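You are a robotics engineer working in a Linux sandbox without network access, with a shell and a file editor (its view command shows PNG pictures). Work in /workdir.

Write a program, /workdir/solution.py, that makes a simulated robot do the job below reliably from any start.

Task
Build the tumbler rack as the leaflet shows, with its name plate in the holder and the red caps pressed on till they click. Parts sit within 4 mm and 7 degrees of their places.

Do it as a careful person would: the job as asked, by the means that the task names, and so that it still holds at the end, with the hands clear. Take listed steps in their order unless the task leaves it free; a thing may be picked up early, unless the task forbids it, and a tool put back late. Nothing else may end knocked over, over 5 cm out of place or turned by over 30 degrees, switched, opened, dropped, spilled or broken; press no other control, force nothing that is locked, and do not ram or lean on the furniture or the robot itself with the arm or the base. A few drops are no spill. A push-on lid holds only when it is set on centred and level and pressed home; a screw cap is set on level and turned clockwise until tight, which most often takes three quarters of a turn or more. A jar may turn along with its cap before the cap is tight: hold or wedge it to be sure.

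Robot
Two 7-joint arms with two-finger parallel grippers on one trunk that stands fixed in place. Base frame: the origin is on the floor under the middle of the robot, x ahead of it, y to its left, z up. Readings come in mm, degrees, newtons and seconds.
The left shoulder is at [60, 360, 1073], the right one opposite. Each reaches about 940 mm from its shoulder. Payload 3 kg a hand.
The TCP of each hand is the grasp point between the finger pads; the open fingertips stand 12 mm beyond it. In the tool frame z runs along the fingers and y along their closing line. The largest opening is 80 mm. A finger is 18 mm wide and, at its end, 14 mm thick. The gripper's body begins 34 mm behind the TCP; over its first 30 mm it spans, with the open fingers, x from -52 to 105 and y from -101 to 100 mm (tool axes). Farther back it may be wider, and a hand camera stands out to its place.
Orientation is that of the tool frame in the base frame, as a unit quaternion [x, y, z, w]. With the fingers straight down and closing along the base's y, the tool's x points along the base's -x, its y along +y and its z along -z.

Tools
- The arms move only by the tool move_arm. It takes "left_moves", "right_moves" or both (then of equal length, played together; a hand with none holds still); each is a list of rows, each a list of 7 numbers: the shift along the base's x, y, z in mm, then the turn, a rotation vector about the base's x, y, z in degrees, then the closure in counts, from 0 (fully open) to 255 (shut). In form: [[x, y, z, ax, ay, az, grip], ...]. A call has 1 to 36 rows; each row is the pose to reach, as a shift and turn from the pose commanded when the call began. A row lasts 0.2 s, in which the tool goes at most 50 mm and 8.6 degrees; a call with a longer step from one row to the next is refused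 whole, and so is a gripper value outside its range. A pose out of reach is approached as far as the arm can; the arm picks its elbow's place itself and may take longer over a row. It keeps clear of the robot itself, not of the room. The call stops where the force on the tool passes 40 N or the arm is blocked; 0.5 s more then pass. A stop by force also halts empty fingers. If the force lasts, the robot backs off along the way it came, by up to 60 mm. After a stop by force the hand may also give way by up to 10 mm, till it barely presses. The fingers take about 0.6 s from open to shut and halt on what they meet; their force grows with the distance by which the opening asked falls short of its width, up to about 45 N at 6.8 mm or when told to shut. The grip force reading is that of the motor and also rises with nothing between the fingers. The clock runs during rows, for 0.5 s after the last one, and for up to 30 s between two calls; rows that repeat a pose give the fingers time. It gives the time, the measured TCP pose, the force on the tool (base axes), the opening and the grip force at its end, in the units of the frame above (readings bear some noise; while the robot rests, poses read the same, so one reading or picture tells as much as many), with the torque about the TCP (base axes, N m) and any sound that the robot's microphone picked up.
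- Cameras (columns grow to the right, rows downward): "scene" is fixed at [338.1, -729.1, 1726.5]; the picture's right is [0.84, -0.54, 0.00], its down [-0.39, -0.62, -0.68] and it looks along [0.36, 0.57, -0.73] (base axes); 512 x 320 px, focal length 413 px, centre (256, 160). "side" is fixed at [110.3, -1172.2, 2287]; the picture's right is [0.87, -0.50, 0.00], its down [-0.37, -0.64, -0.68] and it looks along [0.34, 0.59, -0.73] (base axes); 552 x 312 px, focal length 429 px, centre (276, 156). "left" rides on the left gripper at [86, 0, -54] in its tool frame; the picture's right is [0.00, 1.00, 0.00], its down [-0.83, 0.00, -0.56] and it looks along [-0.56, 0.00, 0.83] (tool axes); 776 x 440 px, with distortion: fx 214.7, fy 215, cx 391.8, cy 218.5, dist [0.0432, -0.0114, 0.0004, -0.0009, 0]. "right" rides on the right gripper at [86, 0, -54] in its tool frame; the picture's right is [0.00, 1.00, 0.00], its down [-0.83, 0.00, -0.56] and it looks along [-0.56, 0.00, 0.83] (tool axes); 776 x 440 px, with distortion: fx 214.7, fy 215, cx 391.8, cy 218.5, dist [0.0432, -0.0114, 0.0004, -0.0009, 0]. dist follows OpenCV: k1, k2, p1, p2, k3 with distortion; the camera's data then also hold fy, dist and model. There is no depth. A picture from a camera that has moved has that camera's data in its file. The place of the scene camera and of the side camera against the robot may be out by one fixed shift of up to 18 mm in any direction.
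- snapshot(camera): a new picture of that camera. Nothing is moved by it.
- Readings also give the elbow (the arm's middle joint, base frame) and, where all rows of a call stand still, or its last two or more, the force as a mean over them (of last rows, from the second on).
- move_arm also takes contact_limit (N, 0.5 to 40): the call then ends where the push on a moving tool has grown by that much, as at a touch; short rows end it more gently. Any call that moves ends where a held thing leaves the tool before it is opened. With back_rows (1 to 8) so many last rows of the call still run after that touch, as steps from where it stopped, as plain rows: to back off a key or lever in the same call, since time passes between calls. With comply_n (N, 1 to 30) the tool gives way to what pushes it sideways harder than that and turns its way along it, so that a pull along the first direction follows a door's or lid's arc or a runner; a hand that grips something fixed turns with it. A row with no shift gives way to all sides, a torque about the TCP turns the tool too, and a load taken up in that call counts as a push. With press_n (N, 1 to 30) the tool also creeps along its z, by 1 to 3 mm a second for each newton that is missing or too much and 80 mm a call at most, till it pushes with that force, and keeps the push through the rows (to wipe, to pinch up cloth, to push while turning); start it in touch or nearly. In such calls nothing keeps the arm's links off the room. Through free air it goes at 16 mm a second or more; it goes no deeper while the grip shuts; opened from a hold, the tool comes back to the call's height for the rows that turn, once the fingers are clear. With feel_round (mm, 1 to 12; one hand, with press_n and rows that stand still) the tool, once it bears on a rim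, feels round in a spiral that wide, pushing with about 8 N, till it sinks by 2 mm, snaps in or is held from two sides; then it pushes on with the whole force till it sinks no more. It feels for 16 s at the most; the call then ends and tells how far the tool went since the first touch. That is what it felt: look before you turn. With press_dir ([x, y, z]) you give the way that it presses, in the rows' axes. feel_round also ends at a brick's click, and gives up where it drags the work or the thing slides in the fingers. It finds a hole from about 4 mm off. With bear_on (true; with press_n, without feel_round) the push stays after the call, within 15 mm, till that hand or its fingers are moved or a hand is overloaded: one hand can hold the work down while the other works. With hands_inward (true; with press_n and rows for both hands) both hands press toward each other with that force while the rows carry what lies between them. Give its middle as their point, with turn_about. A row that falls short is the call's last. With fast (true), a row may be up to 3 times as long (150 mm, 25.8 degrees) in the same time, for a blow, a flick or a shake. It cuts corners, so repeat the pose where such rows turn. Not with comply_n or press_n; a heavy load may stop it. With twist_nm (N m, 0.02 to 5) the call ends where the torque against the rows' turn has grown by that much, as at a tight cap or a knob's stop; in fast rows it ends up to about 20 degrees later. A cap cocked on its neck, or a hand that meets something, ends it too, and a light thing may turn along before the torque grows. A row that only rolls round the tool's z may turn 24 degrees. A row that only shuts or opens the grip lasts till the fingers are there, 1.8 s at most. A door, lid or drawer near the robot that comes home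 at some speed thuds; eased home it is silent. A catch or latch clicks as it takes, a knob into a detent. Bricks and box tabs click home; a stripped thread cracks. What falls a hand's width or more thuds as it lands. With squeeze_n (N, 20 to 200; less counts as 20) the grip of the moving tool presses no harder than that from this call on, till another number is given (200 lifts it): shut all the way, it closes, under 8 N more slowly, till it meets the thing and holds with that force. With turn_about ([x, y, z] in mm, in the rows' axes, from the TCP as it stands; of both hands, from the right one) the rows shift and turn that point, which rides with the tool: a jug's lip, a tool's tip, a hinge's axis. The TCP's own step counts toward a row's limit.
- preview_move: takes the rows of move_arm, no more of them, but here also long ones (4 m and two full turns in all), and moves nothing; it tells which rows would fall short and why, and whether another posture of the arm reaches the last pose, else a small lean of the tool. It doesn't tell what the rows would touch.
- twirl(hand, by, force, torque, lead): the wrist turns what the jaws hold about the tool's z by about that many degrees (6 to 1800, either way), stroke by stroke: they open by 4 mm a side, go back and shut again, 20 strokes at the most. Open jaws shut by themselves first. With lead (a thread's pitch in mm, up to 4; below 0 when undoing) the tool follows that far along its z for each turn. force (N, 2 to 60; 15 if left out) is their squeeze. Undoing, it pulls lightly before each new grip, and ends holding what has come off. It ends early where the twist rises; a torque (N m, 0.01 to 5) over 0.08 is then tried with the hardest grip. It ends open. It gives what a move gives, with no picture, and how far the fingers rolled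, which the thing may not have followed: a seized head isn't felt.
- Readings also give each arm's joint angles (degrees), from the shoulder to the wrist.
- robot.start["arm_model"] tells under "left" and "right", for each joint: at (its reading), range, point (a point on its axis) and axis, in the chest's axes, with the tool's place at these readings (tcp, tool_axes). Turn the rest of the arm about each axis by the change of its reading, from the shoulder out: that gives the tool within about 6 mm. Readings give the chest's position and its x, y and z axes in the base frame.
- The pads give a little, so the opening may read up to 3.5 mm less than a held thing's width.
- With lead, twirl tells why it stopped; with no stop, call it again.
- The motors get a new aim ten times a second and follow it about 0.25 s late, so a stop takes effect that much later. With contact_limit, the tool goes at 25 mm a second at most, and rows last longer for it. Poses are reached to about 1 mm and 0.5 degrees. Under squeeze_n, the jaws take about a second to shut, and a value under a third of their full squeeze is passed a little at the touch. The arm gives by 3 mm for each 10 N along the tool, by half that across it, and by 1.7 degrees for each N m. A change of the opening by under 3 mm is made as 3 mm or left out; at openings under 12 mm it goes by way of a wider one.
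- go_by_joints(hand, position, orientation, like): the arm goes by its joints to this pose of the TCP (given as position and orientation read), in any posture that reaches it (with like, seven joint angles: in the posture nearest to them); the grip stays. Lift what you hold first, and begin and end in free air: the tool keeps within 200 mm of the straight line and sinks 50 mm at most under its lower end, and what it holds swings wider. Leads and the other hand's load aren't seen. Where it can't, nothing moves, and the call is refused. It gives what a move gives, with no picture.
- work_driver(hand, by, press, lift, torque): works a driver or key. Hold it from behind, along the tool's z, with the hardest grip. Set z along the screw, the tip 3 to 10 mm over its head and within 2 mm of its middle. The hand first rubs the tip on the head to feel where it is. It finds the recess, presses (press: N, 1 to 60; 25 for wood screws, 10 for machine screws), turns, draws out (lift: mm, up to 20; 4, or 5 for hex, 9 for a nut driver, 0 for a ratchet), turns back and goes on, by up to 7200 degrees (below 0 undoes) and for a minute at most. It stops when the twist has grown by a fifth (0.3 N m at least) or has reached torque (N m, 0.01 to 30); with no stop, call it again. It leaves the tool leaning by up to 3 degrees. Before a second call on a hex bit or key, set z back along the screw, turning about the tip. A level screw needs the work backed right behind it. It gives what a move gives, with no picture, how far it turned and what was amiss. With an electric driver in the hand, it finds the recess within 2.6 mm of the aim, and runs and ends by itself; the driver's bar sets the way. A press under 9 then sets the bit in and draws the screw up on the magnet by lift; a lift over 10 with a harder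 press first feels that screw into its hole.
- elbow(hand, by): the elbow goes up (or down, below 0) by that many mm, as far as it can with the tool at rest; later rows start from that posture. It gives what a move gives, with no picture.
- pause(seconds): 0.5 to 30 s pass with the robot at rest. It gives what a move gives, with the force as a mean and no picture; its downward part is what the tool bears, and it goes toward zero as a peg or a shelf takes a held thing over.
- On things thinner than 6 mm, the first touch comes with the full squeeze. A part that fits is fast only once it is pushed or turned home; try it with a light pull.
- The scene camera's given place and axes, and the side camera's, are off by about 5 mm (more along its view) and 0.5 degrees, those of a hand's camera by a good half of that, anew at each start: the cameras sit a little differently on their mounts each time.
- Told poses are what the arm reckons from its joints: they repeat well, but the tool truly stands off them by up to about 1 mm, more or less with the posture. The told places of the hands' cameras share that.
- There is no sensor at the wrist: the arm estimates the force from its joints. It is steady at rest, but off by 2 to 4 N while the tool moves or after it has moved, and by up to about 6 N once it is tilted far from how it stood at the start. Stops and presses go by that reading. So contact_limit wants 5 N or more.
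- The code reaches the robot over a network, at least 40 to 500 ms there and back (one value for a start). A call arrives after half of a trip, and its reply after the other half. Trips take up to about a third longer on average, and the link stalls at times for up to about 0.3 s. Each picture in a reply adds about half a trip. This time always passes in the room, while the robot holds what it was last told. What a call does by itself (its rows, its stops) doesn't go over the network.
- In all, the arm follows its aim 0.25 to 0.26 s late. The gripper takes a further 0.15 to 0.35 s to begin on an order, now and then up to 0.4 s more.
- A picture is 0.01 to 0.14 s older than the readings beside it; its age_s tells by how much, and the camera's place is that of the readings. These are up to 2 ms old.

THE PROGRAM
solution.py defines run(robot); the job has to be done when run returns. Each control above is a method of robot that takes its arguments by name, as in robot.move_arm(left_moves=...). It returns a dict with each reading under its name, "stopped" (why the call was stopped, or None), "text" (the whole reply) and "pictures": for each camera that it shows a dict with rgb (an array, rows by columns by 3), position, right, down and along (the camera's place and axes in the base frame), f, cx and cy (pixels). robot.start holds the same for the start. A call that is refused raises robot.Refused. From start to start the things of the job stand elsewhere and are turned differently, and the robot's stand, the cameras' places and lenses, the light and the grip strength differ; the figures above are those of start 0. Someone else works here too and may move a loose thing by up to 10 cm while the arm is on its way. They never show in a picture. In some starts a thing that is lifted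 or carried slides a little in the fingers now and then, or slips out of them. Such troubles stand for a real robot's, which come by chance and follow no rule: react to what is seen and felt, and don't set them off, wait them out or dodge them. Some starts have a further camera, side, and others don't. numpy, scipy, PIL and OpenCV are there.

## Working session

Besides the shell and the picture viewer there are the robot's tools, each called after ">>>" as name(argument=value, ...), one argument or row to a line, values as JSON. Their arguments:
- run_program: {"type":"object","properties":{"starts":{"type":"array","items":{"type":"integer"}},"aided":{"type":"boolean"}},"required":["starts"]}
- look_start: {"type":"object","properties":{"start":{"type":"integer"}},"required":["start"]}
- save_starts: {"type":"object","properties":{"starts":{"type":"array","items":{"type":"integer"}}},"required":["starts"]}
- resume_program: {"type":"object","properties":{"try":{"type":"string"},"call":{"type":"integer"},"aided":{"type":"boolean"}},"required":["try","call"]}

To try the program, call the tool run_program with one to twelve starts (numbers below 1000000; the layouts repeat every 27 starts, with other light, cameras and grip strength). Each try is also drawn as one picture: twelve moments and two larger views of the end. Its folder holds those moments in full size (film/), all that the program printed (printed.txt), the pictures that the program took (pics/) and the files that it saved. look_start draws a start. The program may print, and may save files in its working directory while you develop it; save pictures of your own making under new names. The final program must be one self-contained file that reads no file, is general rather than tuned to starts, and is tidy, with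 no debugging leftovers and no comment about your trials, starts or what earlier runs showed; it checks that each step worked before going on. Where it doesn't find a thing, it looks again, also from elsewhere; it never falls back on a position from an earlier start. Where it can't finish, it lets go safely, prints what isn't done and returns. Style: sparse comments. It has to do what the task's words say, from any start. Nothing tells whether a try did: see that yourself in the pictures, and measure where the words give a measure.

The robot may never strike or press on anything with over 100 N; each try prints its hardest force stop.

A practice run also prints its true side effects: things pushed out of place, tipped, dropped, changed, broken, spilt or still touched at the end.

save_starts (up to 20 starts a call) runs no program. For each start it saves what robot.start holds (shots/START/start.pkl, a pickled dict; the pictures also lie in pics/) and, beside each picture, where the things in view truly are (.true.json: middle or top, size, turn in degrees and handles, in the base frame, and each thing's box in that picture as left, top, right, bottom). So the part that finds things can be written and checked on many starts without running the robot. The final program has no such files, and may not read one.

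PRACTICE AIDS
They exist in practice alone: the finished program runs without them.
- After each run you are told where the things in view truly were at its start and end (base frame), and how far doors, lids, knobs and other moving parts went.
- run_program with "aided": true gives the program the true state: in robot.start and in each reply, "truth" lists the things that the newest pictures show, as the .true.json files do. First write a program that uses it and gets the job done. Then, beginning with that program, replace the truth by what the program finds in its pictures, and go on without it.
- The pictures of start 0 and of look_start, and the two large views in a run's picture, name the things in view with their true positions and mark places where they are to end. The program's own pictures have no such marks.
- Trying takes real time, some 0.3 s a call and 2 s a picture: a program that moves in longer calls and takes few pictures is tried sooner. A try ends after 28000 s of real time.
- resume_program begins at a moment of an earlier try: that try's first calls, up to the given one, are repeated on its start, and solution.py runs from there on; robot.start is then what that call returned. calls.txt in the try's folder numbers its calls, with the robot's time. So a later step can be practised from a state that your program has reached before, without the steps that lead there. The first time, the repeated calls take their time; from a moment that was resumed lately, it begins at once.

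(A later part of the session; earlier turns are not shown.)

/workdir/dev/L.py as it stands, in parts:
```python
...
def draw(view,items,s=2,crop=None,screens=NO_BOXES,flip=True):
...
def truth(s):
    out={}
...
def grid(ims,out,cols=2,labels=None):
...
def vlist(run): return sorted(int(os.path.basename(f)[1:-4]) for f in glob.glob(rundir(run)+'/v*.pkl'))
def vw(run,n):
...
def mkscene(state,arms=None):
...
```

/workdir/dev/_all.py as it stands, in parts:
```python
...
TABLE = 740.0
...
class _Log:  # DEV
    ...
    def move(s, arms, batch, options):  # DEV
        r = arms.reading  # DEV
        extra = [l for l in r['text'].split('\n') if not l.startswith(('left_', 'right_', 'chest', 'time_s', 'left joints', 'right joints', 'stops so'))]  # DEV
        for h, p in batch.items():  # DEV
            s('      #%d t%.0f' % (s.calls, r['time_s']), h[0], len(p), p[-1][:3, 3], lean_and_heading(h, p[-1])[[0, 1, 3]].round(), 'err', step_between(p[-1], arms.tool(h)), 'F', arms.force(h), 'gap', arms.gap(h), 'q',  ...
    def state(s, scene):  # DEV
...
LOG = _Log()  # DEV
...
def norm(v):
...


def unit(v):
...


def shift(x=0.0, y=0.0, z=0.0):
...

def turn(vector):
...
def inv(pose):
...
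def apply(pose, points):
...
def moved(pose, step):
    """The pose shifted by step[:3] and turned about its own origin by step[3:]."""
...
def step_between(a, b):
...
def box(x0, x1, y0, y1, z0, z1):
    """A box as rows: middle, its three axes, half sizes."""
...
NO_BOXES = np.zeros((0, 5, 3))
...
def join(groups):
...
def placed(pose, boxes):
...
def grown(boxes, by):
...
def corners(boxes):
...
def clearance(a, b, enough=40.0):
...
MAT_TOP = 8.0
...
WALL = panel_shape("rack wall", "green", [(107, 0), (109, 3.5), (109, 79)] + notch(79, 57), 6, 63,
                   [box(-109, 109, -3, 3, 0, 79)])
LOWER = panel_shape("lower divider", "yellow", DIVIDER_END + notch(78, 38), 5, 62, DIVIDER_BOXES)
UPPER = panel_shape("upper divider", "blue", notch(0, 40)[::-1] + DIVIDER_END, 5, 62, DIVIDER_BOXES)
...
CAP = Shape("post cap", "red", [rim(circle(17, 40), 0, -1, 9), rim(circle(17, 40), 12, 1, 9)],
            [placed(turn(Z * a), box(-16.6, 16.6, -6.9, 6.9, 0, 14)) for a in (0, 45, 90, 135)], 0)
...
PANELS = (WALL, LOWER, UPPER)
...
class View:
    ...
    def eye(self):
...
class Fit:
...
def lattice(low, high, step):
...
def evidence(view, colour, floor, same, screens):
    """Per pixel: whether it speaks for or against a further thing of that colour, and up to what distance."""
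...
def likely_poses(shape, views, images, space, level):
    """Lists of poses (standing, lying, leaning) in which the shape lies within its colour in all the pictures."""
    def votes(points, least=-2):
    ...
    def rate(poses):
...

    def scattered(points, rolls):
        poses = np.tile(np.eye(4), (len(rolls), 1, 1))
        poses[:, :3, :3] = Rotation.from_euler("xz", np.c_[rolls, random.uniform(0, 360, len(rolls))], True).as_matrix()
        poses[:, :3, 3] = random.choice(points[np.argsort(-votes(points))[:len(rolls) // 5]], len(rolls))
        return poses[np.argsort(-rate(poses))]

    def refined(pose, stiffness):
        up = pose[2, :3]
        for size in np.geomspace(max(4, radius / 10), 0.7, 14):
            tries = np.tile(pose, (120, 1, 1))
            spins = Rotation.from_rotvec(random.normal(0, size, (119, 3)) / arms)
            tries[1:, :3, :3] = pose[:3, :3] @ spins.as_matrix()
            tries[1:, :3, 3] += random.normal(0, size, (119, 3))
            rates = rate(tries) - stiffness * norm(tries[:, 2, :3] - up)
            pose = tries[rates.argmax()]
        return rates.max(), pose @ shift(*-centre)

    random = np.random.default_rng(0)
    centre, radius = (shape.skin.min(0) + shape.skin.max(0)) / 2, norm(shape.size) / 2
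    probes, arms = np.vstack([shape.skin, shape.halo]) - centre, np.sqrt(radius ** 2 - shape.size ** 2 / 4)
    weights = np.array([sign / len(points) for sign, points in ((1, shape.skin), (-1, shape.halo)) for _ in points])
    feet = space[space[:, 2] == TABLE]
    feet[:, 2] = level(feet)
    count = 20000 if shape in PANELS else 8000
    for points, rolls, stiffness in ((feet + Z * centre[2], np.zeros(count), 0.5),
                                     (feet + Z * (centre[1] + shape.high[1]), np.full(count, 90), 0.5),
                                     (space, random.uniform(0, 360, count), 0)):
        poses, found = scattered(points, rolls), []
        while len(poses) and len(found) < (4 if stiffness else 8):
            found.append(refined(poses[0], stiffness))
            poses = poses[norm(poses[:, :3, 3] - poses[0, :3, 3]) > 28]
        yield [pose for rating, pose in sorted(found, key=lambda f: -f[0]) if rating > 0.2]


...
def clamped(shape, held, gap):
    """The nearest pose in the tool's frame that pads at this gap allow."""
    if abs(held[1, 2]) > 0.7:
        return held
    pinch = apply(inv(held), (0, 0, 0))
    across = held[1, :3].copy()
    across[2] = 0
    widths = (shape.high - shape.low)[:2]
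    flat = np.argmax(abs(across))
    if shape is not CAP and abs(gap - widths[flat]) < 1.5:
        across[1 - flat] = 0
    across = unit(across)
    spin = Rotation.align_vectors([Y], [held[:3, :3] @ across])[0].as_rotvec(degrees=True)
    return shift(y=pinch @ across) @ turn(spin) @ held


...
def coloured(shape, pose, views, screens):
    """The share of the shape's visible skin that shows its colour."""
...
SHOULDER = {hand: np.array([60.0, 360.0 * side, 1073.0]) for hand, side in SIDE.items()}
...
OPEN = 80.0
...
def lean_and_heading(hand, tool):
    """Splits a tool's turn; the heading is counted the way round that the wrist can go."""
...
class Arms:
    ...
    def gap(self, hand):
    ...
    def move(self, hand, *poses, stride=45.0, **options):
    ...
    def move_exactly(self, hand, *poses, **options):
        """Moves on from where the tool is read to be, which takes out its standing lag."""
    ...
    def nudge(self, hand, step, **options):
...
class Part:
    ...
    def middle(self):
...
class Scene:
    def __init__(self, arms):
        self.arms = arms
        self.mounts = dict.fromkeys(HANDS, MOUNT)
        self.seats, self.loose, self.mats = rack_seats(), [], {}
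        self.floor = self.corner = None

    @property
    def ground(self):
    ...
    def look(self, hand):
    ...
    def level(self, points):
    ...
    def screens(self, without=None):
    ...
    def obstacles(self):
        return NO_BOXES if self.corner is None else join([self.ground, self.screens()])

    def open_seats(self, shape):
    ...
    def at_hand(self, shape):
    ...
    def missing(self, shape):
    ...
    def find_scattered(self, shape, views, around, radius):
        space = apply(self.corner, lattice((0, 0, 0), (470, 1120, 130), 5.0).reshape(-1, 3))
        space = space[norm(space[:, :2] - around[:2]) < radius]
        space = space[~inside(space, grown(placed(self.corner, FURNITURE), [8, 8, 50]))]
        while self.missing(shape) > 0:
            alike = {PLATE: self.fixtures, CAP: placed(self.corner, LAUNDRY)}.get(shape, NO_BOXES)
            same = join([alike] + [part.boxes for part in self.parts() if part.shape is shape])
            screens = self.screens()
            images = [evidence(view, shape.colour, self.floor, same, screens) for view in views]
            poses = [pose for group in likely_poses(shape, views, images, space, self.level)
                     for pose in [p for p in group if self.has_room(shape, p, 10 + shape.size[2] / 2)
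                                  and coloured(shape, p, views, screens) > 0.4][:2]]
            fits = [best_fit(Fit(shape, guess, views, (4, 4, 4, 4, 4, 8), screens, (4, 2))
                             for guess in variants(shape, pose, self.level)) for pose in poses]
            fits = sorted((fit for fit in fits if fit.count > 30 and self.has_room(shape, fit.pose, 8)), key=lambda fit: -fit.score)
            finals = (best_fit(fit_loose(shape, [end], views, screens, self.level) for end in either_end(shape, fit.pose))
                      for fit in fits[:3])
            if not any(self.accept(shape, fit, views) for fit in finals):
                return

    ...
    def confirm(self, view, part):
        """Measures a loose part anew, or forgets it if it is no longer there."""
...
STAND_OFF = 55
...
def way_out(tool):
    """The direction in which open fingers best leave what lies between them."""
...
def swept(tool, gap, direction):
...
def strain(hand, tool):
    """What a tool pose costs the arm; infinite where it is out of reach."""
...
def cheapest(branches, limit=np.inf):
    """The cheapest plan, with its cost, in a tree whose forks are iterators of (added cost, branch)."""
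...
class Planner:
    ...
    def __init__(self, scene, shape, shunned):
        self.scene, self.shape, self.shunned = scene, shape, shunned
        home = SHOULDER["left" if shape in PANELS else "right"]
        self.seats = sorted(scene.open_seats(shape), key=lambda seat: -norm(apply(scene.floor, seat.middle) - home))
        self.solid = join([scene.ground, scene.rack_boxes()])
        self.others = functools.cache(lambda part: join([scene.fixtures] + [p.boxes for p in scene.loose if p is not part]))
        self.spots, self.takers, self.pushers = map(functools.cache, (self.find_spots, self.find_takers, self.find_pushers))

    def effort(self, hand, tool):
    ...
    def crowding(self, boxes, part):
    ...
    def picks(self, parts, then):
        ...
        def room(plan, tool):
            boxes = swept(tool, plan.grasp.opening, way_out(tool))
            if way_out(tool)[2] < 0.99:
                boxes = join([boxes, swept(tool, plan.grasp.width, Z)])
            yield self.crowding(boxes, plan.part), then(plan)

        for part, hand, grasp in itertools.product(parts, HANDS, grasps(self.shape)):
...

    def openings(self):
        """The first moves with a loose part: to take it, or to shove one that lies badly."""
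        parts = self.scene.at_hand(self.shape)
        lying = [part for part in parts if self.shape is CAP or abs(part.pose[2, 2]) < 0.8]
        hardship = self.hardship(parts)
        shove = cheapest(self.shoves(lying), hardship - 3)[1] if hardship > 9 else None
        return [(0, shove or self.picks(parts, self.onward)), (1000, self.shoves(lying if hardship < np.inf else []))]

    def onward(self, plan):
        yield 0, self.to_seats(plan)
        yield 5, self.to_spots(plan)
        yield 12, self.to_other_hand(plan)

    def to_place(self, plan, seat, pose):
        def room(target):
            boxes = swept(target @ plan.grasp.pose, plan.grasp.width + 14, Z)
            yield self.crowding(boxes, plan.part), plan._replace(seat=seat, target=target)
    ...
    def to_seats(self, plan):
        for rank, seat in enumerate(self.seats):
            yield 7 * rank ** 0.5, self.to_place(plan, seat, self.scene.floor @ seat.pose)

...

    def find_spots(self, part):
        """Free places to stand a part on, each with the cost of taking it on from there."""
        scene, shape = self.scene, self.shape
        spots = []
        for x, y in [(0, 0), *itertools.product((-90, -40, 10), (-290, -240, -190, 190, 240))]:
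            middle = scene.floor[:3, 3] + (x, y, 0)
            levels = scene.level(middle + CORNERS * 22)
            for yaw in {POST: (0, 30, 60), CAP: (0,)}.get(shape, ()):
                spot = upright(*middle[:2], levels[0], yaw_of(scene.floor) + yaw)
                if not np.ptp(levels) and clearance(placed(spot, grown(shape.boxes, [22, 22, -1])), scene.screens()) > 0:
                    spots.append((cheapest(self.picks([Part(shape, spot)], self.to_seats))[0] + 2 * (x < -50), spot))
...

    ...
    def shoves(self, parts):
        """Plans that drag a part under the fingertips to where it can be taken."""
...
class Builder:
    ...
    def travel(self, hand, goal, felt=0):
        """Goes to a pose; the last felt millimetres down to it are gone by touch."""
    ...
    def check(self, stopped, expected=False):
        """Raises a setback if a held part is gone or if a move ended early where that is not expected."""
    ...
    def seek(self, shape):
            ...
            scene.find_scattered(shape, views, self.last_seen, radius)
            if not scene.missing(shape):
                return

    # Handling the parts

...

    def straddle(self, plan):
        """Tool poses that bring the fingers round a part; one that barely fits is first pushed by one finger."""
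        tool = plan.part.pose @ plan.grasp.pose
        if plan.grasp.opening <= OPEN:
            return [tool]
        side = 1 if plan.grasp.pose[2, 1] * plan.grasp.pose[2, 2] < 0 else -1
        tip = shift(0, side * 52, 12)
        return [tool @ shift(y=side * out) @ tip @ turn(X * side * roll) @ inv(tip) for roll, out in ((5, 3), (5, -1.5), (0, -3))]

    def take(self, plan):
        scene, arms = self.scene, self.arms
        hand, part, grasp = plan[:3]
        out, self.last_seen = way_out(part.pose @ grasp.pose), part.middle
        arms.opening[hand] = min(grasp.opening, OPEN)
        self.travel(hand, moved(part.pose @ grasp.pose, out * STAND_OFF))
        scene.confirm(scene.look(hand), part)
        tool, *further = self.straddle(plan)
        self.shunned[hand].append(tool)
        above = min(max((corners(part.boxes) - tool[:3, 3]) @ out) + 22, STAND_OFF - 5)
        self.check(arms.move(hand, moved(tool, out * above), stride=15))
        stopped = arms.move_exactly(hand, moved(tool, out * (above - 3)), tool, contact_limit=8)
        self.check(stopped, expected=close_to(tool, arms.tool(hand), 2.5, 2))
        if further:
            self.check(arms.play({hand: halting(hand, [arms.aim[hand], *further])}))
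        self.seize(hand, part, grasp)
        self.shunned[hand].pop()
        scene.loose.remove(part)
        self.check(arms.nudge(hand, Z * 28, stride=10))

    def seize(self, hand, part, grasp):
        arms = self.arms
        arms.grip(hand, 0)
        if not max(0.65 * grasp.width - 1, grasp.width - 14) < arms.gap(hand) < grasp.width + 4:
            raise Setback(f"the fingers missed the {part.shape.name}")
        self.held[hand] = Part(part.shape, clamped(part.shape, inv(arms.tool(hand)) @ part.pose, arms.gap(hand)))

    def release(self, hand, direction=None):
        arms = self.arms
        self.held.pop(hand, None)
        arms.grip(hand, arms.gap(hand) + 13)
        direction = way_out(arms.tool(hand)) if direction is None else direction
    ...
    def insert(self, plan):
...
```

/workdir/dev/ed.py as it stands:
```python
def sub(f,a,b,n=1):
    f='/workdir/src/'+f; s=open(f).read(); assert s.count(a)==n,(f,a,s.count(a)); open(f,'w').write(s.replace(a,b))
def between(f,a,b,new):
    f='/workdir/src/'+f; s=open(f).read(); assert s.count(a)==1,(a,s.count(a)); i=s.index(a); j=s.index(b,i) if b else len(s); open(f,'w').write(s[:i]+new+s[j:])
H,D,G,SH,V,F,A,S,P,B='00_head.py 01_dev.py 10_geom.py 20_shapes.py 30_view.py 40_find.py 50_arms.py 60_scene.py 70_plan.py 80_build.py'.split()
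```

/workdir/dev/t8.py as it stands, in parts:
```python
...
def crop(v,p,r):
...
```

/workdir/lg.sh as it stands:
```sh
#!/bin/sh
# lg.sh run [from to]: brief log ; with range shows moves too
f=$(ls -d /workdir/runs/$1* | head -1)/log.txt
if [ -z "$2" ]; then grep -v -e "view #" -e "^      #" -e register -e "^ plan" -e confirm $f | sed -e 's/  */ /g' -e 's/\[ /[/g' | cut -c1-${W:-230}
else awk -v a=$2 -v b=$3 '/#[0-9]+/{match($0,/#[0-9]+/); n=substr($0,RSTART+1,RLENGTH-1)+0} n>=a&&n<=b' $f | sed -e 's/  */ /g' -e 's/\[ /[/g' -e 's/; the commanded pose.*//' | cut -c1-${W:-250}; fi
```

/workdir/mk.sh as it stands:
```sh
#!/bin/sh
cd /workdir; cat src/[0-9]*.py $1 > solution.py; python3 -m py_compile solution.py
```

View /workdir/runs/025_start52/film.png

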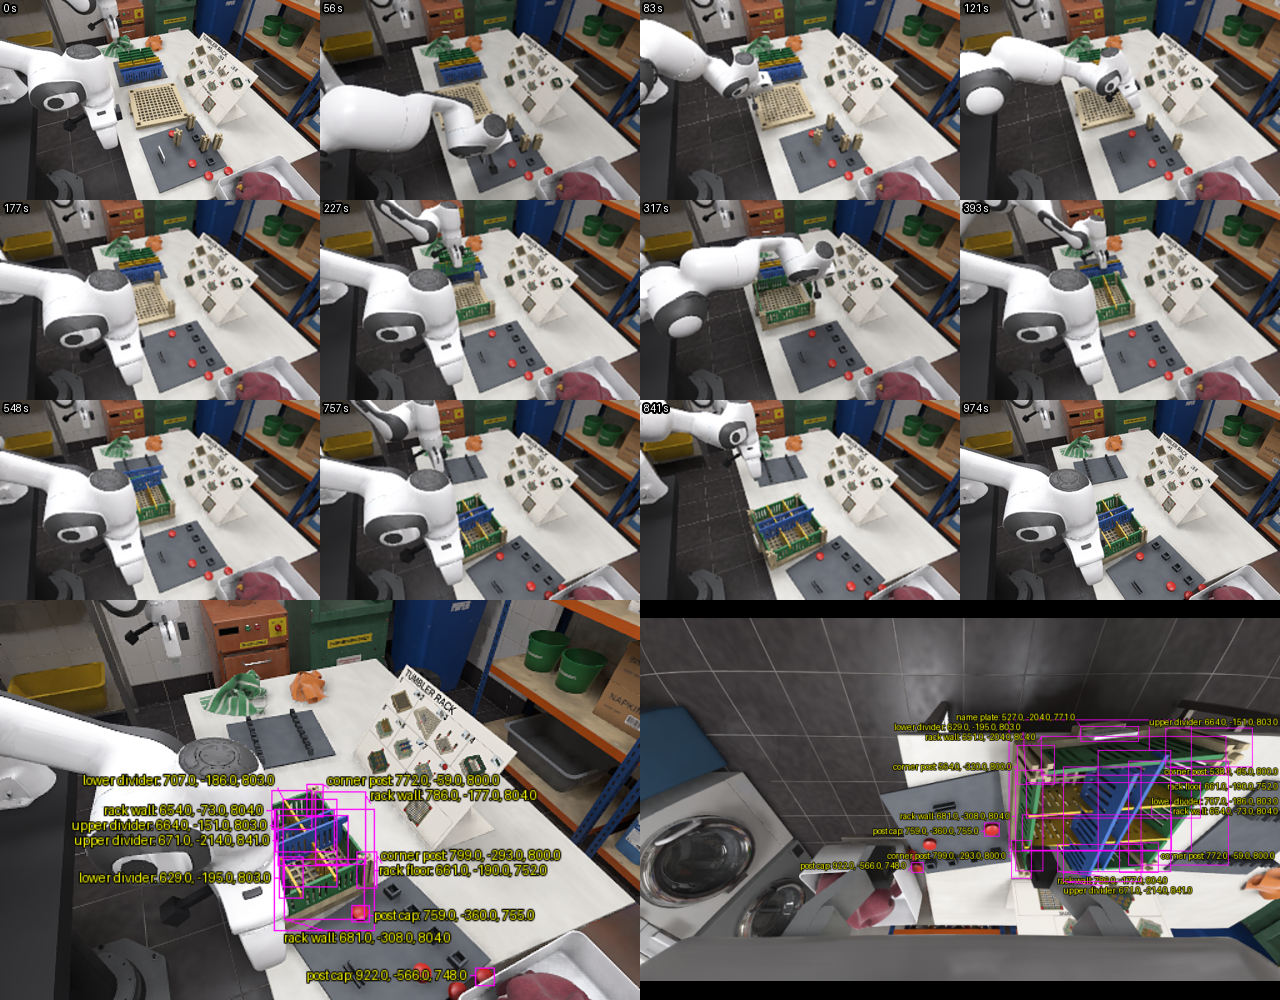

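```bash
cd /workdir; W=400 ./lg.sh 025 60 96 | grep -v -e "^ not" -e "^ mat" -e register -e still | sed -e 's/q \[[^]]*\]//' -e 's/stopped in row \([0-9]*\) ([a-z ]*): the force on the tool/STOP\1/' | cut -c1-190 | grep -v -e "#7[5-9]" -e "view #"; ./lg.sh 025 | grep "upper divider \[" | grep -v "divider \[7[789]" | head -12
```

```text
 #60 t431 r 14 [540. -430. 1010.] [0. -0. -0.] err [-0.1 -0.1 0.1 -0.2 -0.1 -0. ] F [1.4 2.4 1.3] gap 80.00  
 #63 t434 l 11 [755.1 108.7 907.9] [-8. 0. -59.] err [0.4 -0.6 -0.2 -0.2 -0.2 0.1] F [0.1 2.9 0.7] gap 79.60  
 confirm lower divider 0.87 154 0.73 [0.1 -0.3 0. 0.1 0.1 0.1]
 #65 t436 l 2 [749.5 105.5 880.7] [-6. -4. -58.] err [-0.6 -0.2 0.3 -0.1 -0. -0.1] F [-0.6 3.6 0.6] gap 79.60  
 #66 t437 l 2 [747.9 104.5 857.7] [-6. -4. -58.] err [0.4 0.2 0.2 -0.1 -0.2 -0.1] F [-1. 3.8 3.2] gap 79.60  {'contact_limit': 8} 
 #67 t439 l 4 [754.1 107.6 852.7] [-8. 0. -59.] err [2. 0.5 7.3 0.3 -0.7 0.3] F [-1.7 2.8 12. ] gap 79.40  
 #68 t440 l 1 [756.1 108.1 860. ] [-8. -0. -58.] err [0.3 0.2 1. 0.4 -0.6 0. ] F [-0.6 2.5 3. ] gap 36.80  STOP1 passed its limit at 40 N (the readings are from after the stop)
SETBACK the fingers missed the lower divider 
 #69 t441 l 1 [756.4 108.3 861. ] [-8. -1. -58.] err [-0.2 -0.1 -0.4 -0.1 -0.1 0. ] F [0.4 2.8 0.4] gap 50.00  
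 #70 t442 l 4 [759.2 110. 925.5] [-8. -1. -58.] err [-0.1 0.2 -0.8 0. 0.3 -0. ] F [-0.6 3.3 -0.9] gap 50.00  
MARK 70 1040 s real
PLAN lower divider left 20.81 from [754.6 174.4 837.5] yaw 121.6 tilt 85.3 to [686.9 22.6 923.5] yaw 163.1 tilt 47.2 HANDOVER grasp [96. -5.3 39. ] (np.float64(78.0), np.float64(86.0)) [-8. 
 #73 t446 l 6 [675.3 238.6 889.1] [-8. 0. -59.] err [0.2 0.1 -0.3 0.1 0.1 -0.2] F [0.5 3.5 0. ] gap 80.00  
 confirm lower divider 0.25 265 0.61 [4.2 0.6 1.1 1.2 -0.8 0.5]
SETBACK the lower divider is no longer where it was 
MARK 74 1049 s real
 found lower divider [789.7 193.4 834.6] yaw 110.6 tilt 86.7 0.79 778 0.93 0
PLAN lower divider left 21.41 from [789.7 193.4 834.6] yaw 110.6 tilt 86.7 to [676.6 21.2 922. ] yaw -165.7 tilt 44.1 HANDOVER grasp [-77. -8.3 39.7] (np.float64(78.0), np.float64(86.0)) [-7
 #83 t465 l 9 [777.9 109. 910.5] [-7. -4. -69.] err [-0.2 0.2 -0.4 -0.2 -0.1 0.1] F [0.1 2.3 1.2] gap 80.00  
 confirm lower divider 0.84 134 0.78 [0.1 0.1 -0.5 -0.1 0.5 -0.1]
 #85 t466 l 2 [774.7 108.5 881.6] [-5. -8. -69.] err [-0.6 -0.4 0.1 0.1 0.2 0.1] F [-1.3 2.8 0.7] gap 80.00  
 #86 t467 l 2 [775.2 108.7 859.6] [-5. -8. -69.] err [0.5 0.4 -0.1 -0.1 -0.2 0. ] F [-1.7 3.2 0.6] gap 80.00  {'contact_limit': 8} 
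 #87 t469 l 4 [782.3 110.7 855.3] [-7. -4. -69.] err [0.2 0.6 -0.1 0.1 -0.3 -0.1] F [-2.4 2.8 2. ] gap 80.00  
 #88 t470 l 1 [782.4 110.9 855.3] [-7. -4. -69.] err [-0.3 0.1 0. -0. -0.3 -0.2] F [-1.3 2.2 1. ] gap 77.10  
 #89 t472 l 3 [782.3 110.9 883.3] [-7. -4. -69.] err [-0.1 -0.3 0.4 -0.1 0.1 -0.1] F [-0.5 3.5 -2.1] gap 77.30  
 plan lower divider left 13.33 from [789.7 193. 862.5] yaw 110.7 tilt 85.9 to [676.9 21.3 922.1] yaw -165.9 tilt 44.2 HANDOVER grasp [-76.7 -8.6 36.8] (77, 80.0) [-7. -4. 0. -70.] [-38. -16.
 #91 t476 l 17 [751.3 20.1 964.1] [-38. -16. 11.] err [0.4 0.3 -0.3 0.1 -0.2 -0.1] F [-1.8 4.6 -1.1] gap 77.30  
 #93 t479 r 13 [686.6 -63.9 1010.2] [44. 5. 17.] err [0.2 0.5 -0.3 -0.2 -0.3 0. ] F [-1.3 0.6 1.1] gap 25.00  
 held 0.64 [47.3 79.6] 257 [0.9 0.9 0.7 -0.5 -0.4 -1.4] [1. 0.6 0.8 0.2 0.1 0.2] [0.1 -0.3 0.3 0. -0.3 0.3]
 #96 t481 r 1 [686. -50. 994.] [44. 6. 18.] err [0. -0.2 0.9 0.1 0.2 -0.2] F [0.7 0.1 3.2] gap 25.00  
 not upper divider [1021.3 546.2 740. ] yaw -162.7 tilt 0.1 0.26 450 0.16 0
 not upper divider [802. 313.5 747.7] yaw -5.4 tilt 0.4 0.27 322 0.01 0
```

```bash
cd /workdir/dev && cat t22.py | head -40; cat t29.py; cat > t36.py <<'E'
from L import *
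print(vlist('025'))
vs=[vw('025',n) for n in vlist('025') if 126<n][:6]
grid([Image.fromarray(v.picture['rgb']).rotate(180).resize((620,352)) for v in vs],'../v/a.png',2,[v.n for v in vs])
E
python3 t36.py
```

```text
from L import *
LOG.file=sys.stdout
V={n:vw('014',n) for n in (82,83,85,86,88,89,92,94,99,101)}
sc=mkscene(V[82].state)
m=mark('011_start15',32); sc.loose=[p for p in sc.loose if p.shape not in (LOWER,UPPER)]+[p for p in m.loose if p.shape in (LOWER,UPPER)]
for sh,ns in ((WALL,(82,85,88,94)),(PLATE,(83,86,99,92)),(POST,(83,86,99,92)),(CAP,(83,86,101,92))):
    t=time.time(); sc.find_scattered(sh,[V[n] for n in ns],np.array([700,-200 if sh is not WALL else 300]),300); print(sh.name,time.time()-t)
from L import *
run=sys.argv[1]; pt=np.array([float(x) for x in sys.argv[2].split(',')]); R=float(sys.argv[3]); ims=[]; ns=[int(a) for a in sys.argv[4:]]
for n in ns:
    v=vw(run,n); (u,w),ok=v.project(pt); r=R*215/norm(v.eye-pt)*1.3
    im=Image.fromarray(v.picture['rgb']).crop([int(u-r),int(w-r),int(u+r),int(w+r)]).resize((400,400),Image.BICUBIC).rotate(180); ims.append(im)
grid(ims,'/workdir/v/a.png',3,ns)
[5, 13, 15, 17, 21, 31, 32, 37, 42, 50, 52, 54, 56, 59, 64, 74, 76, 78, 80, 84, 94, 95, 109, 110, 115, 120, 128, 131, 133, 136, 138, 140, 142, 144, 146, 148, 150, 152, 154, 156, 161, 171, 172, 177, 183, 184, 191, 192, 202, 203, 214, 215, 223, 224, 229, 232, 234, 236, 239, 242, 245, 247, 249, 251, 253, 255, 257, 259, 261, 263, 265, 267, 271, 274, 277, 279, 281, 283, 285, 287, 289, 291, 293, 295, 297, 299, 302, 305, 308, 310, 312, 314, 316, 318, 320, 322, 324]
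```

View /workdir/v/a.png

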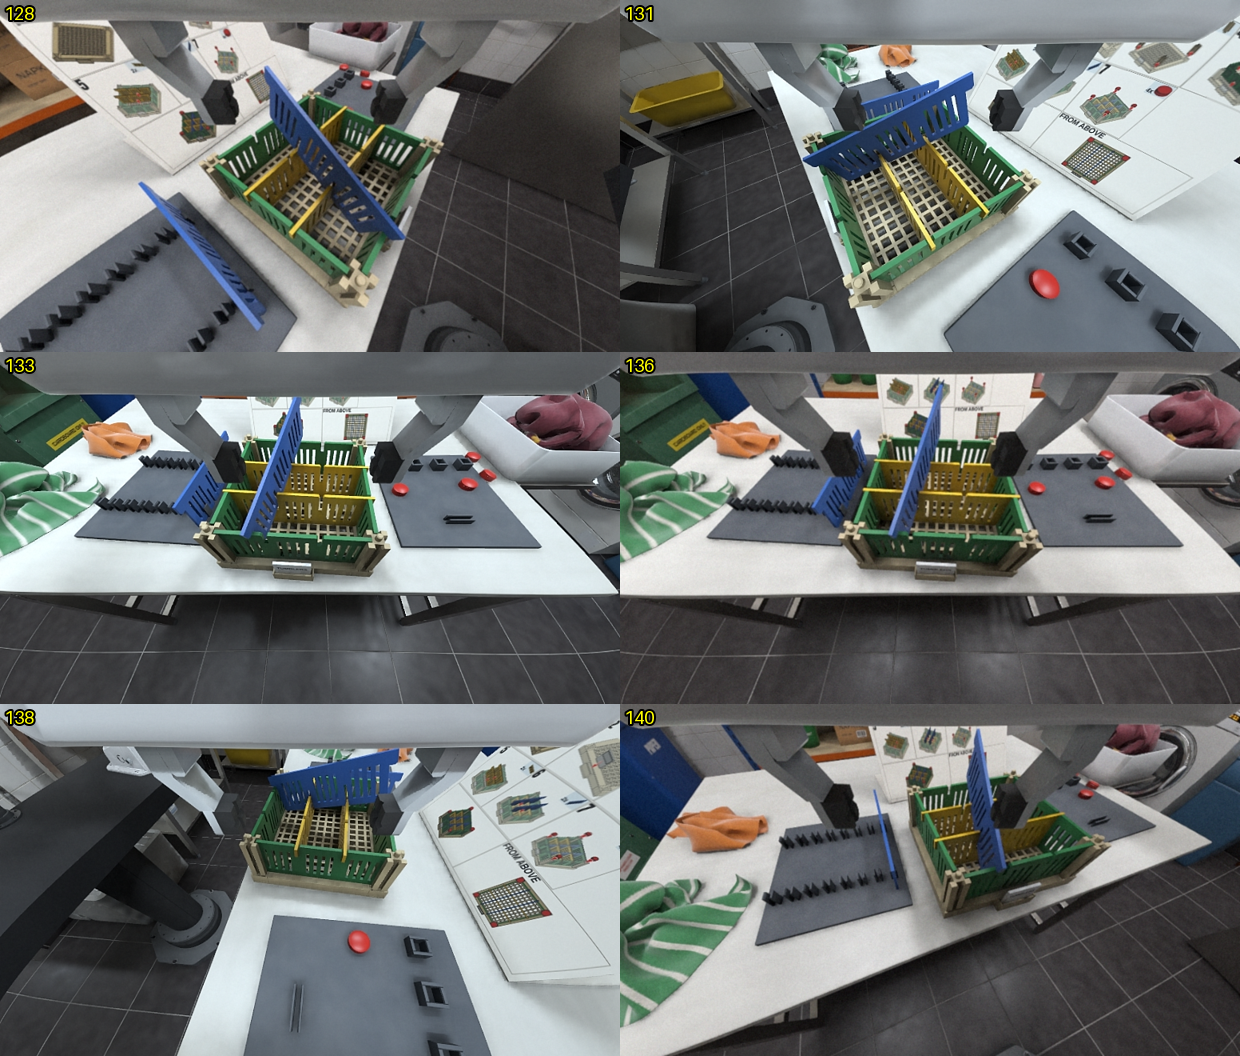

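```bash
cd /workdir/dev && cat > /tmp/q.py <<'E'
import sys; sys.path.insert(0,'/workdir/dev')
from L import *
seen=set()
for s in (0,5,9):
    for t in truth(s):
        k=(t['name'],str(t.get('size')),str(t.get('foot_top_z')))
        if k not in seen and ('wall' in k[0] or 'div' in k[0]): seen.add(k); print({a:b for a,b in t.items() if a not in('box',)})
E
python3 /tmp/q.py; grep -h "gap 80\.[0-9]*\|gap 79\.[0-9]*" -o ../runs/023*/log.txt | sort | uniq -c; grep -A4 "^ plan rack wall" ../runs/023_start53/log.txt | head -3 | cut -c1-200;  grep -B3 "^ plan rack wall" ../runs/023_start53/log.txt | sed -e 's/  */ /g' | cut -c1-150 | head -9
```

```text
{'name': 'rack wall', 'centre': [791.0, 448.0, 788.0], 'size': [218.0, 6.0, 79.0], 'yaw': -4.0, 'tilt': 0, 'foot_top_z': [748.0, 827.0]}
{'name': 'lower divider', 'centre': [783.0, 324.0, 787.0], 'size': [252.0, 5.0, 78.0], 'yaw': -4.0, 'tilt': 0, 'foot_top_z': [748.0, 826.0]}
{'name': 'upper divider', 'centre': [780.0, 263.0, 787.0], 'size': [252.0, 5.0, 78.0], 'yaw': -4.0, 'tilt': 0, 'foot_top_z': [748.0, 826.0]}
      5 gap 79.40
     38 gap 79.60
     16 gap 79.70
     10 gap 79.80
     31 gap 80.00
     20 gap 80.10
     86 gap 80.20
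 plan rack wall left 2.49 from [775.6 356.7 777.1] yaw -3.7 tilt 0.2 to [823.6   4.9 764. ] yaw -89.3 tilt 0.0 seat grasp [-59.7   0.   71.8] (6, 80.0) [ -1. -20.   0.  -4.] [-20.  -0.   0. -89.] 211.
      #121 t223 l 27 [822.9  64.6 937.8] [-20.  -0. -89.] err [-0.1  0.4 -0.1  0.1 -0.1  0.4] F [ 1.9 -0.4 -2.3] gap 5.60 q [  9  62  19  47   2  67 -73]  
      #122 t224 l 1 [822.9  64.6 927.8] [-20.  -0. -89.] err [ 0.   0.   0.8  0.  -0.   0.2] F [-0.1 -0.3 -2.3] gap 5.60 q [  8  62  19  47   2  66 -73] {'contact_limit': 9} 
 #117 t213 l 2 [715.8 361. 820.5] [ -1. -20. -4.] err [ 0.5 0.4 0.7 -0.1 -0.2 -0. ] F [0.3 0. 0.5] gap 15.50 q [ 3 35 -2 116 12 9 -14] {'contact_limit
 #118 t215 l 1 [715.9 361.1 820.7] [ -1. -20. -4.] err [ 0.2 -0. 0.6 0.2 0.3 0. ] F [0.2 0.1 0.6] gap 5.60 q [ 3 35 -2 116 12 9 -14] 
 #119 t216 l 3 [716. 361.1 848.9] [ -1. -20. -4.] err [ 0.3 -0.6 0.2 0. 0.2 -0.1] F [-0.4 0.1 -1.2] gap 5.60 q [ 4 31 -3 117 12 12 -13] 
 plan rack wall left 2.49 from [775.6 356.7 777.1] yaw -3.7 tilt 0.2 to [823.6 4.9 764. ] yaw -89.3 tilt 0.0 seat grasp [-59.7 0. 71.8] (6, 80.0) [ -1
--
 #138 t250 l 2 [759. 389. 818.5] [-1. 0. -4.] err [-0.5 0.7 -1. -0.1 0.1 -0.2] F [0.8 0.1 0.2] gap 15.80 q [ 1 45 -5 90 6 46 -10] {'contact_limit': 8}
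 #139 t251 l 1 [758.9 389.2 818.2] [-1. 0. -4.] err [-0.3 0.5 -0.5 0. 0.1 -0.1] F [ 0.8 0.2 -0.1] gap 5.60 q [ 2 45 -5 90 6 46 -10] 
 #140 t252 l 3 [758.8 389.4 846. ] [-1. 0. -4.] err [ 0. 0. -0. -0.1 0. -0.1] F [ 1.2 -0.5 -2. ] gap 5.60 q [ 2 42 -5 90 6 48 -10] 
 plan rack wall left 1.53 from [776.9 386.7 777.7] yaw -3.8 tilt 1.3 to [ 708.5 -113.7 764. ] yaw 0.9 tilt 0.0 seat grasp [-18.5 -0. 68.3] (6, 80.0) [
```

```bash
cd /workdir/dev && cat > t36.py <<'E'
from L import *
v=vw('025',133); im=Image.fromarray(v.picture['rgb']).rotate(180)
a=im.crop((220,40,380,200)).resize((560,560),Image.LANCZOS)
v=vw('025',128); im=Image.fromarray(v.picture['rgb']).rotate(180)
b=im.crop((60,250,250,440)).resize((560,560),Image.LANCZOS)
b=b.point(lambda x: 255*(x/255)**0.55); a=a.point(lambda x: 255*(x/255)**0.7)
grid([a,b],'../v/a.png',2)
E
python3 t36.py
```

```text
(no output)
```

View /workdir/v/a.png

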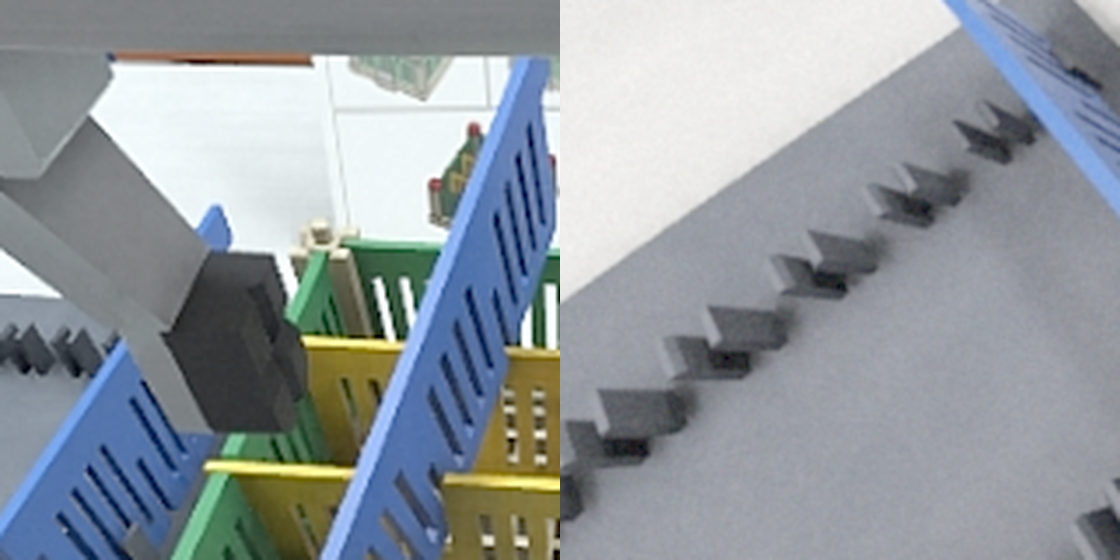

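```bash
cd /workdir && cat > /tmp/e.py <<'E'
import sys; sys.path.insert(0,'/workdir/dev')
from ed import *
between(F,"    def scattered(points, rolls):","    def refined(",'''    def likeliest(points, count):
        return points[np.argsort(-votes(points))[:count]]

    def scattered(points, rolls):
        poses = np.tile(np.eye(4), (len(rolls), 1, 1))
        poses[:, :3, :3] = Rotation.from_euler("xz", np.c_[rolls, random.uniform(0, 360, len(rolls))], True).as_matrix()
        poses[:, :3, 3] = random.choice(likeliest(points, len(rolls) // 5), len(rolls))
        return poses

    def across(points):
        """A pose that lies along a flat patch of the points."""
        first = random.choice(points)
        near = points[norm(points - first) < 1.6 * radius] - first
        patch = near[abs(near @ unit(np.cross(*random.choice(near, 2)))) < 6]
        _, short, long = np.linalg.eigh(np.cov(patch.T, bias=True))[1].T
        return np.vstack([np.c_[long, np.cross(short, long), short, first + patch.mean(0)], [0, 0, 0, 1]])

''')
between(F,"    count = 20000 if shape in PANELS","        while len(poses)",'''    count = 20000 if shape in PANELS else 8000
    leaning = scattered(space, random.uniform(0, 360, count))
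    if shape in PANELS:
        clouds = [likeliest(space, size) for size in (300, 800, 2000)]
        leaning = np.concatenate([leaning, [across(cloud) for cloud in clouds * 400]])
    for poses, stiffness in ((scattered(feet + Z * centre[2], np.zeros(count)), 0.5),
                             (scattered(feet + Z * (centre[1] + shape.high[1]), np.full(count, 90)), 0.5), (leaning, 0)):
        poses, found = poses[np.argsort(-rate(poses))], []
''')
sub(S,"lattice((0, 0, 0), (470, 1120, 130), 5.0)","lattice((0, 0, 0), (470, 1120, 170 if shape in PANELS else 130), 5.0)")
sub(F,"""    if abs(held[1, 2]) > 0.7:
        return held
    pinch""","""    if abs(held[1, 2]) > 0.7:
        return held @ shift(z=inv(held)[2, 3] - shape.middle[2]) if abs(held[1, 2]) > 0.99 else held
    pinch""")
# planner
sub(P,"""            boxes = swept(tool, plan.grasp.opening, way_out(tool))
            if way_out(tool)[2] < 0.99:
                boxes = join([boxes, swept(tool, plan.grasp.width, Z)])
            yield self.crowding(boxes, plan.part), then(plan)
""","""            boxes = join([swept(tool, plan.grasp.opening, way_out(tool)), swept(tool, plan.grasp.width, Z)])
            yield self.crowding(boxes, plan.part), then(plan)
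""")
between(P,"    def openings(self):","    def onward(",'''    def openings(self):
        """The first moves; parts that have fallen on the rack come before the others."""
        parts = self.scene.at_hand(self.shape)
        rack = placed(self.scene.floor, box(-140, 140, -140, 140, 0, 200))
        fallen = [part for part in parts if clearance(part.boxes, rack) < 0]
        return [(0, self.moves(fallen)), (200, self.moves([part for part in parts if part not in fallen]))]

    def moves(self, parts):
        """To take one of the parts, or to shove one that lies badly."""
        lying = [part for part in parts if self.shape is CAP or abs(part.pose[2, 2]) < 0.8]
        hardship = self.hardship(parts)
        shove = cheapest(self.shoves(lying), hardship - 3)[1] if hardship > 9 else None
        yield 0, shove or self.picks(parts, self.onward)
        yield 100, self.shoves(lying if hardship < np.inf else [])

''')
sub(P,"""        for rank, seat in enumerate(self.seats):
            yield""","""        for rank, seat in enumerate(self.free_seats(plan.part)):
            yield""")
between(P,"        home = SHOULDER[","        self.solid =","")
sub(P,"""        self.spots, self.takers, self.pushers = map(functools.cache, (self.find_spots, self.find_takers, self.find_pushers))
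""","""        self.free_seats, self.spots, self.takers, self.pushers = map(
            functools.cache, (self.find_seats, self.find_spots, self.find_takers, self.find_pushers))
""")
sub(P,"""    def find_spots(self""",'''    def find_seats(self, part):
        """The open seats that no other loose part lies across, the farthest first."""
        floor, home = self.scene.floor, SHOULDER["left" if self.shape in PANELS else "right"]
        seats = [seat for seat in self.scene.open_seats(self.shape)
                 if clearance(placed(floor, grown(seat.boxes, seat.depth * Z)), self.others(part)) > -1]
        return sorted(seats, key=lambda seat: -norm(apply(floor, seat.middle) - home))

    def find_spots(self''')
# builder
between(B,"    def straddle(self","    def seize(",'''    def straddle(self, plan):
        """Tool poses that bring the fingers round a part; one that barely fits is first pushed by one finger."""
        tool = plan.part.pose @ plan.grasp.pose
        if plan.grasp.opening <= OPEN:
            return [tool]
        skew = plan.grasp.pose[2, 1] * plan.grasp.pose[2, 2]
        side = -np.sign(skew if abs(skew) > 0.01 else tool[2, 1] + 1e-6)
        tip = shift(0, side * 52, 12)
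        return [tool @ shift(y=side * out) @ tip @ turn(X * side * roll) @ inv(tip) for roll, out in ((5, 3), (5, -4), (0, -5.5))]

    def take(self, plan):
        scene, arms = self.scene, self.arms
        hand, part, grasp = plan[:3]
        out, self.last_seen = way_out(part.pose @ grasp.pose), part.middle
        arms.opening[hand] = min(grasp.opening, OPEN)
        self.travel(hand, moved(part.pose @ grasp.pose, out * STAND_OFF))
        scene.confirm(scene.look(hand), part)
        poses = self.straddle(plan)
        self.shunned[hand].append(poses[0])
        above = min(max((corners(part.boxes) - poses[0][:3, 3]) @ out) + 22, STAND_OFF - 5)
        self.check(arms.move(hand, moved(poses[0], out * above), stride=15))
        for pose in poses:
            stopped = arms.move_exactly(hand, *[moved(pose, out * (above - 3))] * (pose is poses[0]), pose, contact_limit=8)
            self.check(stopped, expected=step_between(pose, arms.tool(hand))[:3] @ out < 2.5)
        self.seize(hand, part, grasp)
        self.shunned[hand].pop()
        scene.loose.remove(part)
        self.check(arms.nudge(hand, Z * 28, stride=10))
        if plan.seat and part.shape in PANELS and any(other.shape in PANELS for other in scene.loose):
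            self.slew(plan)

    def slew(self, plan):
        """Turns a panel askew before it goes over the others, so that it cannot get wedged between them."""
        hand, tool = plan.hand, self.arms.aim[plan.hand]
        swing = lean_and_heading(hand, plan.target @ plan.grasp.pose)[3] - lean_and_heading(hand, tool)[3]
        askew = moved(tool, np.r_[0, 0, 68, 0, 0, 35 if swing > 35 else -35])
        if self.scene.level(plan.part.middle) == TABLE + MAT_TOP and strain(hand, askew) < 3:
            self.travel(hand, askew)

''')
sub(S,"""        return NO_BOXES if self.corner is None else join([self.ground, self.screens()])
""","""        if self.corner is None:
            return NO_BOXES
        return join([self.ground, self.screens()] + [placed(self.floor, box(-150, 150, -150, 150, 0, 195))] * self.panel_lost)
""")
sub(S,"        self.floor = self.corner = None\n","        self.floor = self.corner = None\n        self.panel_lost = False  # it might be standing on top of the rack\n")
sub(B,"""            if not scene.missing(shape):
                return
""","""            if not scene.missing(shape):
                break
        scene.panel_lost = shape in PANELS and scene.missing(shape) > 0
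""")
sub(D,"'gap', arms.gap(h),","'M', np.round(r[h + '_moment'], 2).tolist() if options else '', 'gap', arms.gap(h),")
E
python3 /tmp/e.py && ./mk.sh && cd dev && cat > t37.py <<'E'
from L import *
CASES=[('025',UPPER,128,(709,-36)),('025',LOWER,50,(722,115)),('025',LOWER,76,(755,174)),('024',WALL,13,(769,64)),('024',WALL,74,(729,220))]
for run,sh,first,at in CASES:
    ns=[n for n in vlist(run) if n>=first]
    for k,r in ((3,230),(5,330),(8,500)):
        vs=[vw(run,n) for n in ns[:k]]; sc=mkscene(vs[0].state); LOG.file=open('/tmp/l.txt','w'); t=time.time(); sc.find_scattered(sh,vs,np.array(at),r)
        print(run,first,k,'%.0fs'%(time.time()-t),' | '.join(l.strip()[:90] for l in open('/tmp/l.txt')))
        if not sc.missing(sh): break
E
python3 t37.py
```

```text
025 128 3 2s 
025 128 5 4s 
025 128 8 7s 
025 50 3 3s 
025 50 5 6s found lower divider [754.56 174.69 837.45] yaw 121.5 tilt 85.4 0.82 1327 0.91 0
025 76 3 5s found lower divider [789.66 193.4  834.62] yaw 110.6 tilt 86.6 0.79 778 0.93 0
024 13 3 4s found rack wall [726.07  96.27 767.56] yaw 113.7 tilt 89.9 0.79 698 0.97 0
024 74 3 5s found rack wall [752.83 280.65 749.34] yaw -2.9 tilt 8.5 0.65 512 0.68 0
```

```bash
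cd /workdir/dev && cat > t38.py <<'E'
from L import *
run,sh,first,k,at=sys.argv[1],eval(sys.argv[2]),int(sys.argv[3]),int(sys.argv[4]),eval(sys.argv[5])
ns=[n for n in vlist(run) if n>=first]; vs=[vw(run,n) for n in ns[:k]]; sc=mkscene(vs[0].state)
space = apply(sc.corner, lattice((0, 0, 0), (470, 1120, 170), 5.0).reshape(-1, 3)); space = space[norm(space[:, :2] - at) < 230]
same=join(p.boxes for p in sc.parts() if p.shape is sh); screens=sc.screens()
ims=[evidence(v,sh.colour,sc.floor,same,screens) for v in vs]
best=None
for g in likely_poses(sh,vs,ims,space,sc.level):
    print('--')
    for p in g: print(apply(p,sh.middle).round(),p[:3,0],p[:3,2],'room %.0f'%clearance(placed(p,sh.boxes),sc.obstacles()),'col %.2f'%coloured(sh,p,vs,screens))
    if g: best=g[0]
out=[]
for v,e in zip(vs,ims):
    out.append(draw(v,[(sh,best)] if best is not None else [],0.8)); out.append(Image.fromarray(np.uint8(np.clip((e[...,0]+1.5)*100,0,255))).rotate(180).resize(out[-1].size))
grid(out[:6],'../v/a.png',2)
E
python3 t38.py 025 UPPER 128 3 709,-36
```

```text
--
--
--
[701.  26. 864.] [-0.91  0.27 -0.3 ] [ 0.29 -0.07 -0.95] room -11 col 1.00
[714.  99. 748.] [ 0.99 -0.07 -0.13] [0.15 0.39 0.91] room -43 col 1.00
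[725.  64. 751.] [-0.99  0.15  0.01] [0.14 0.92 0.38] room -22 col 0.93
```

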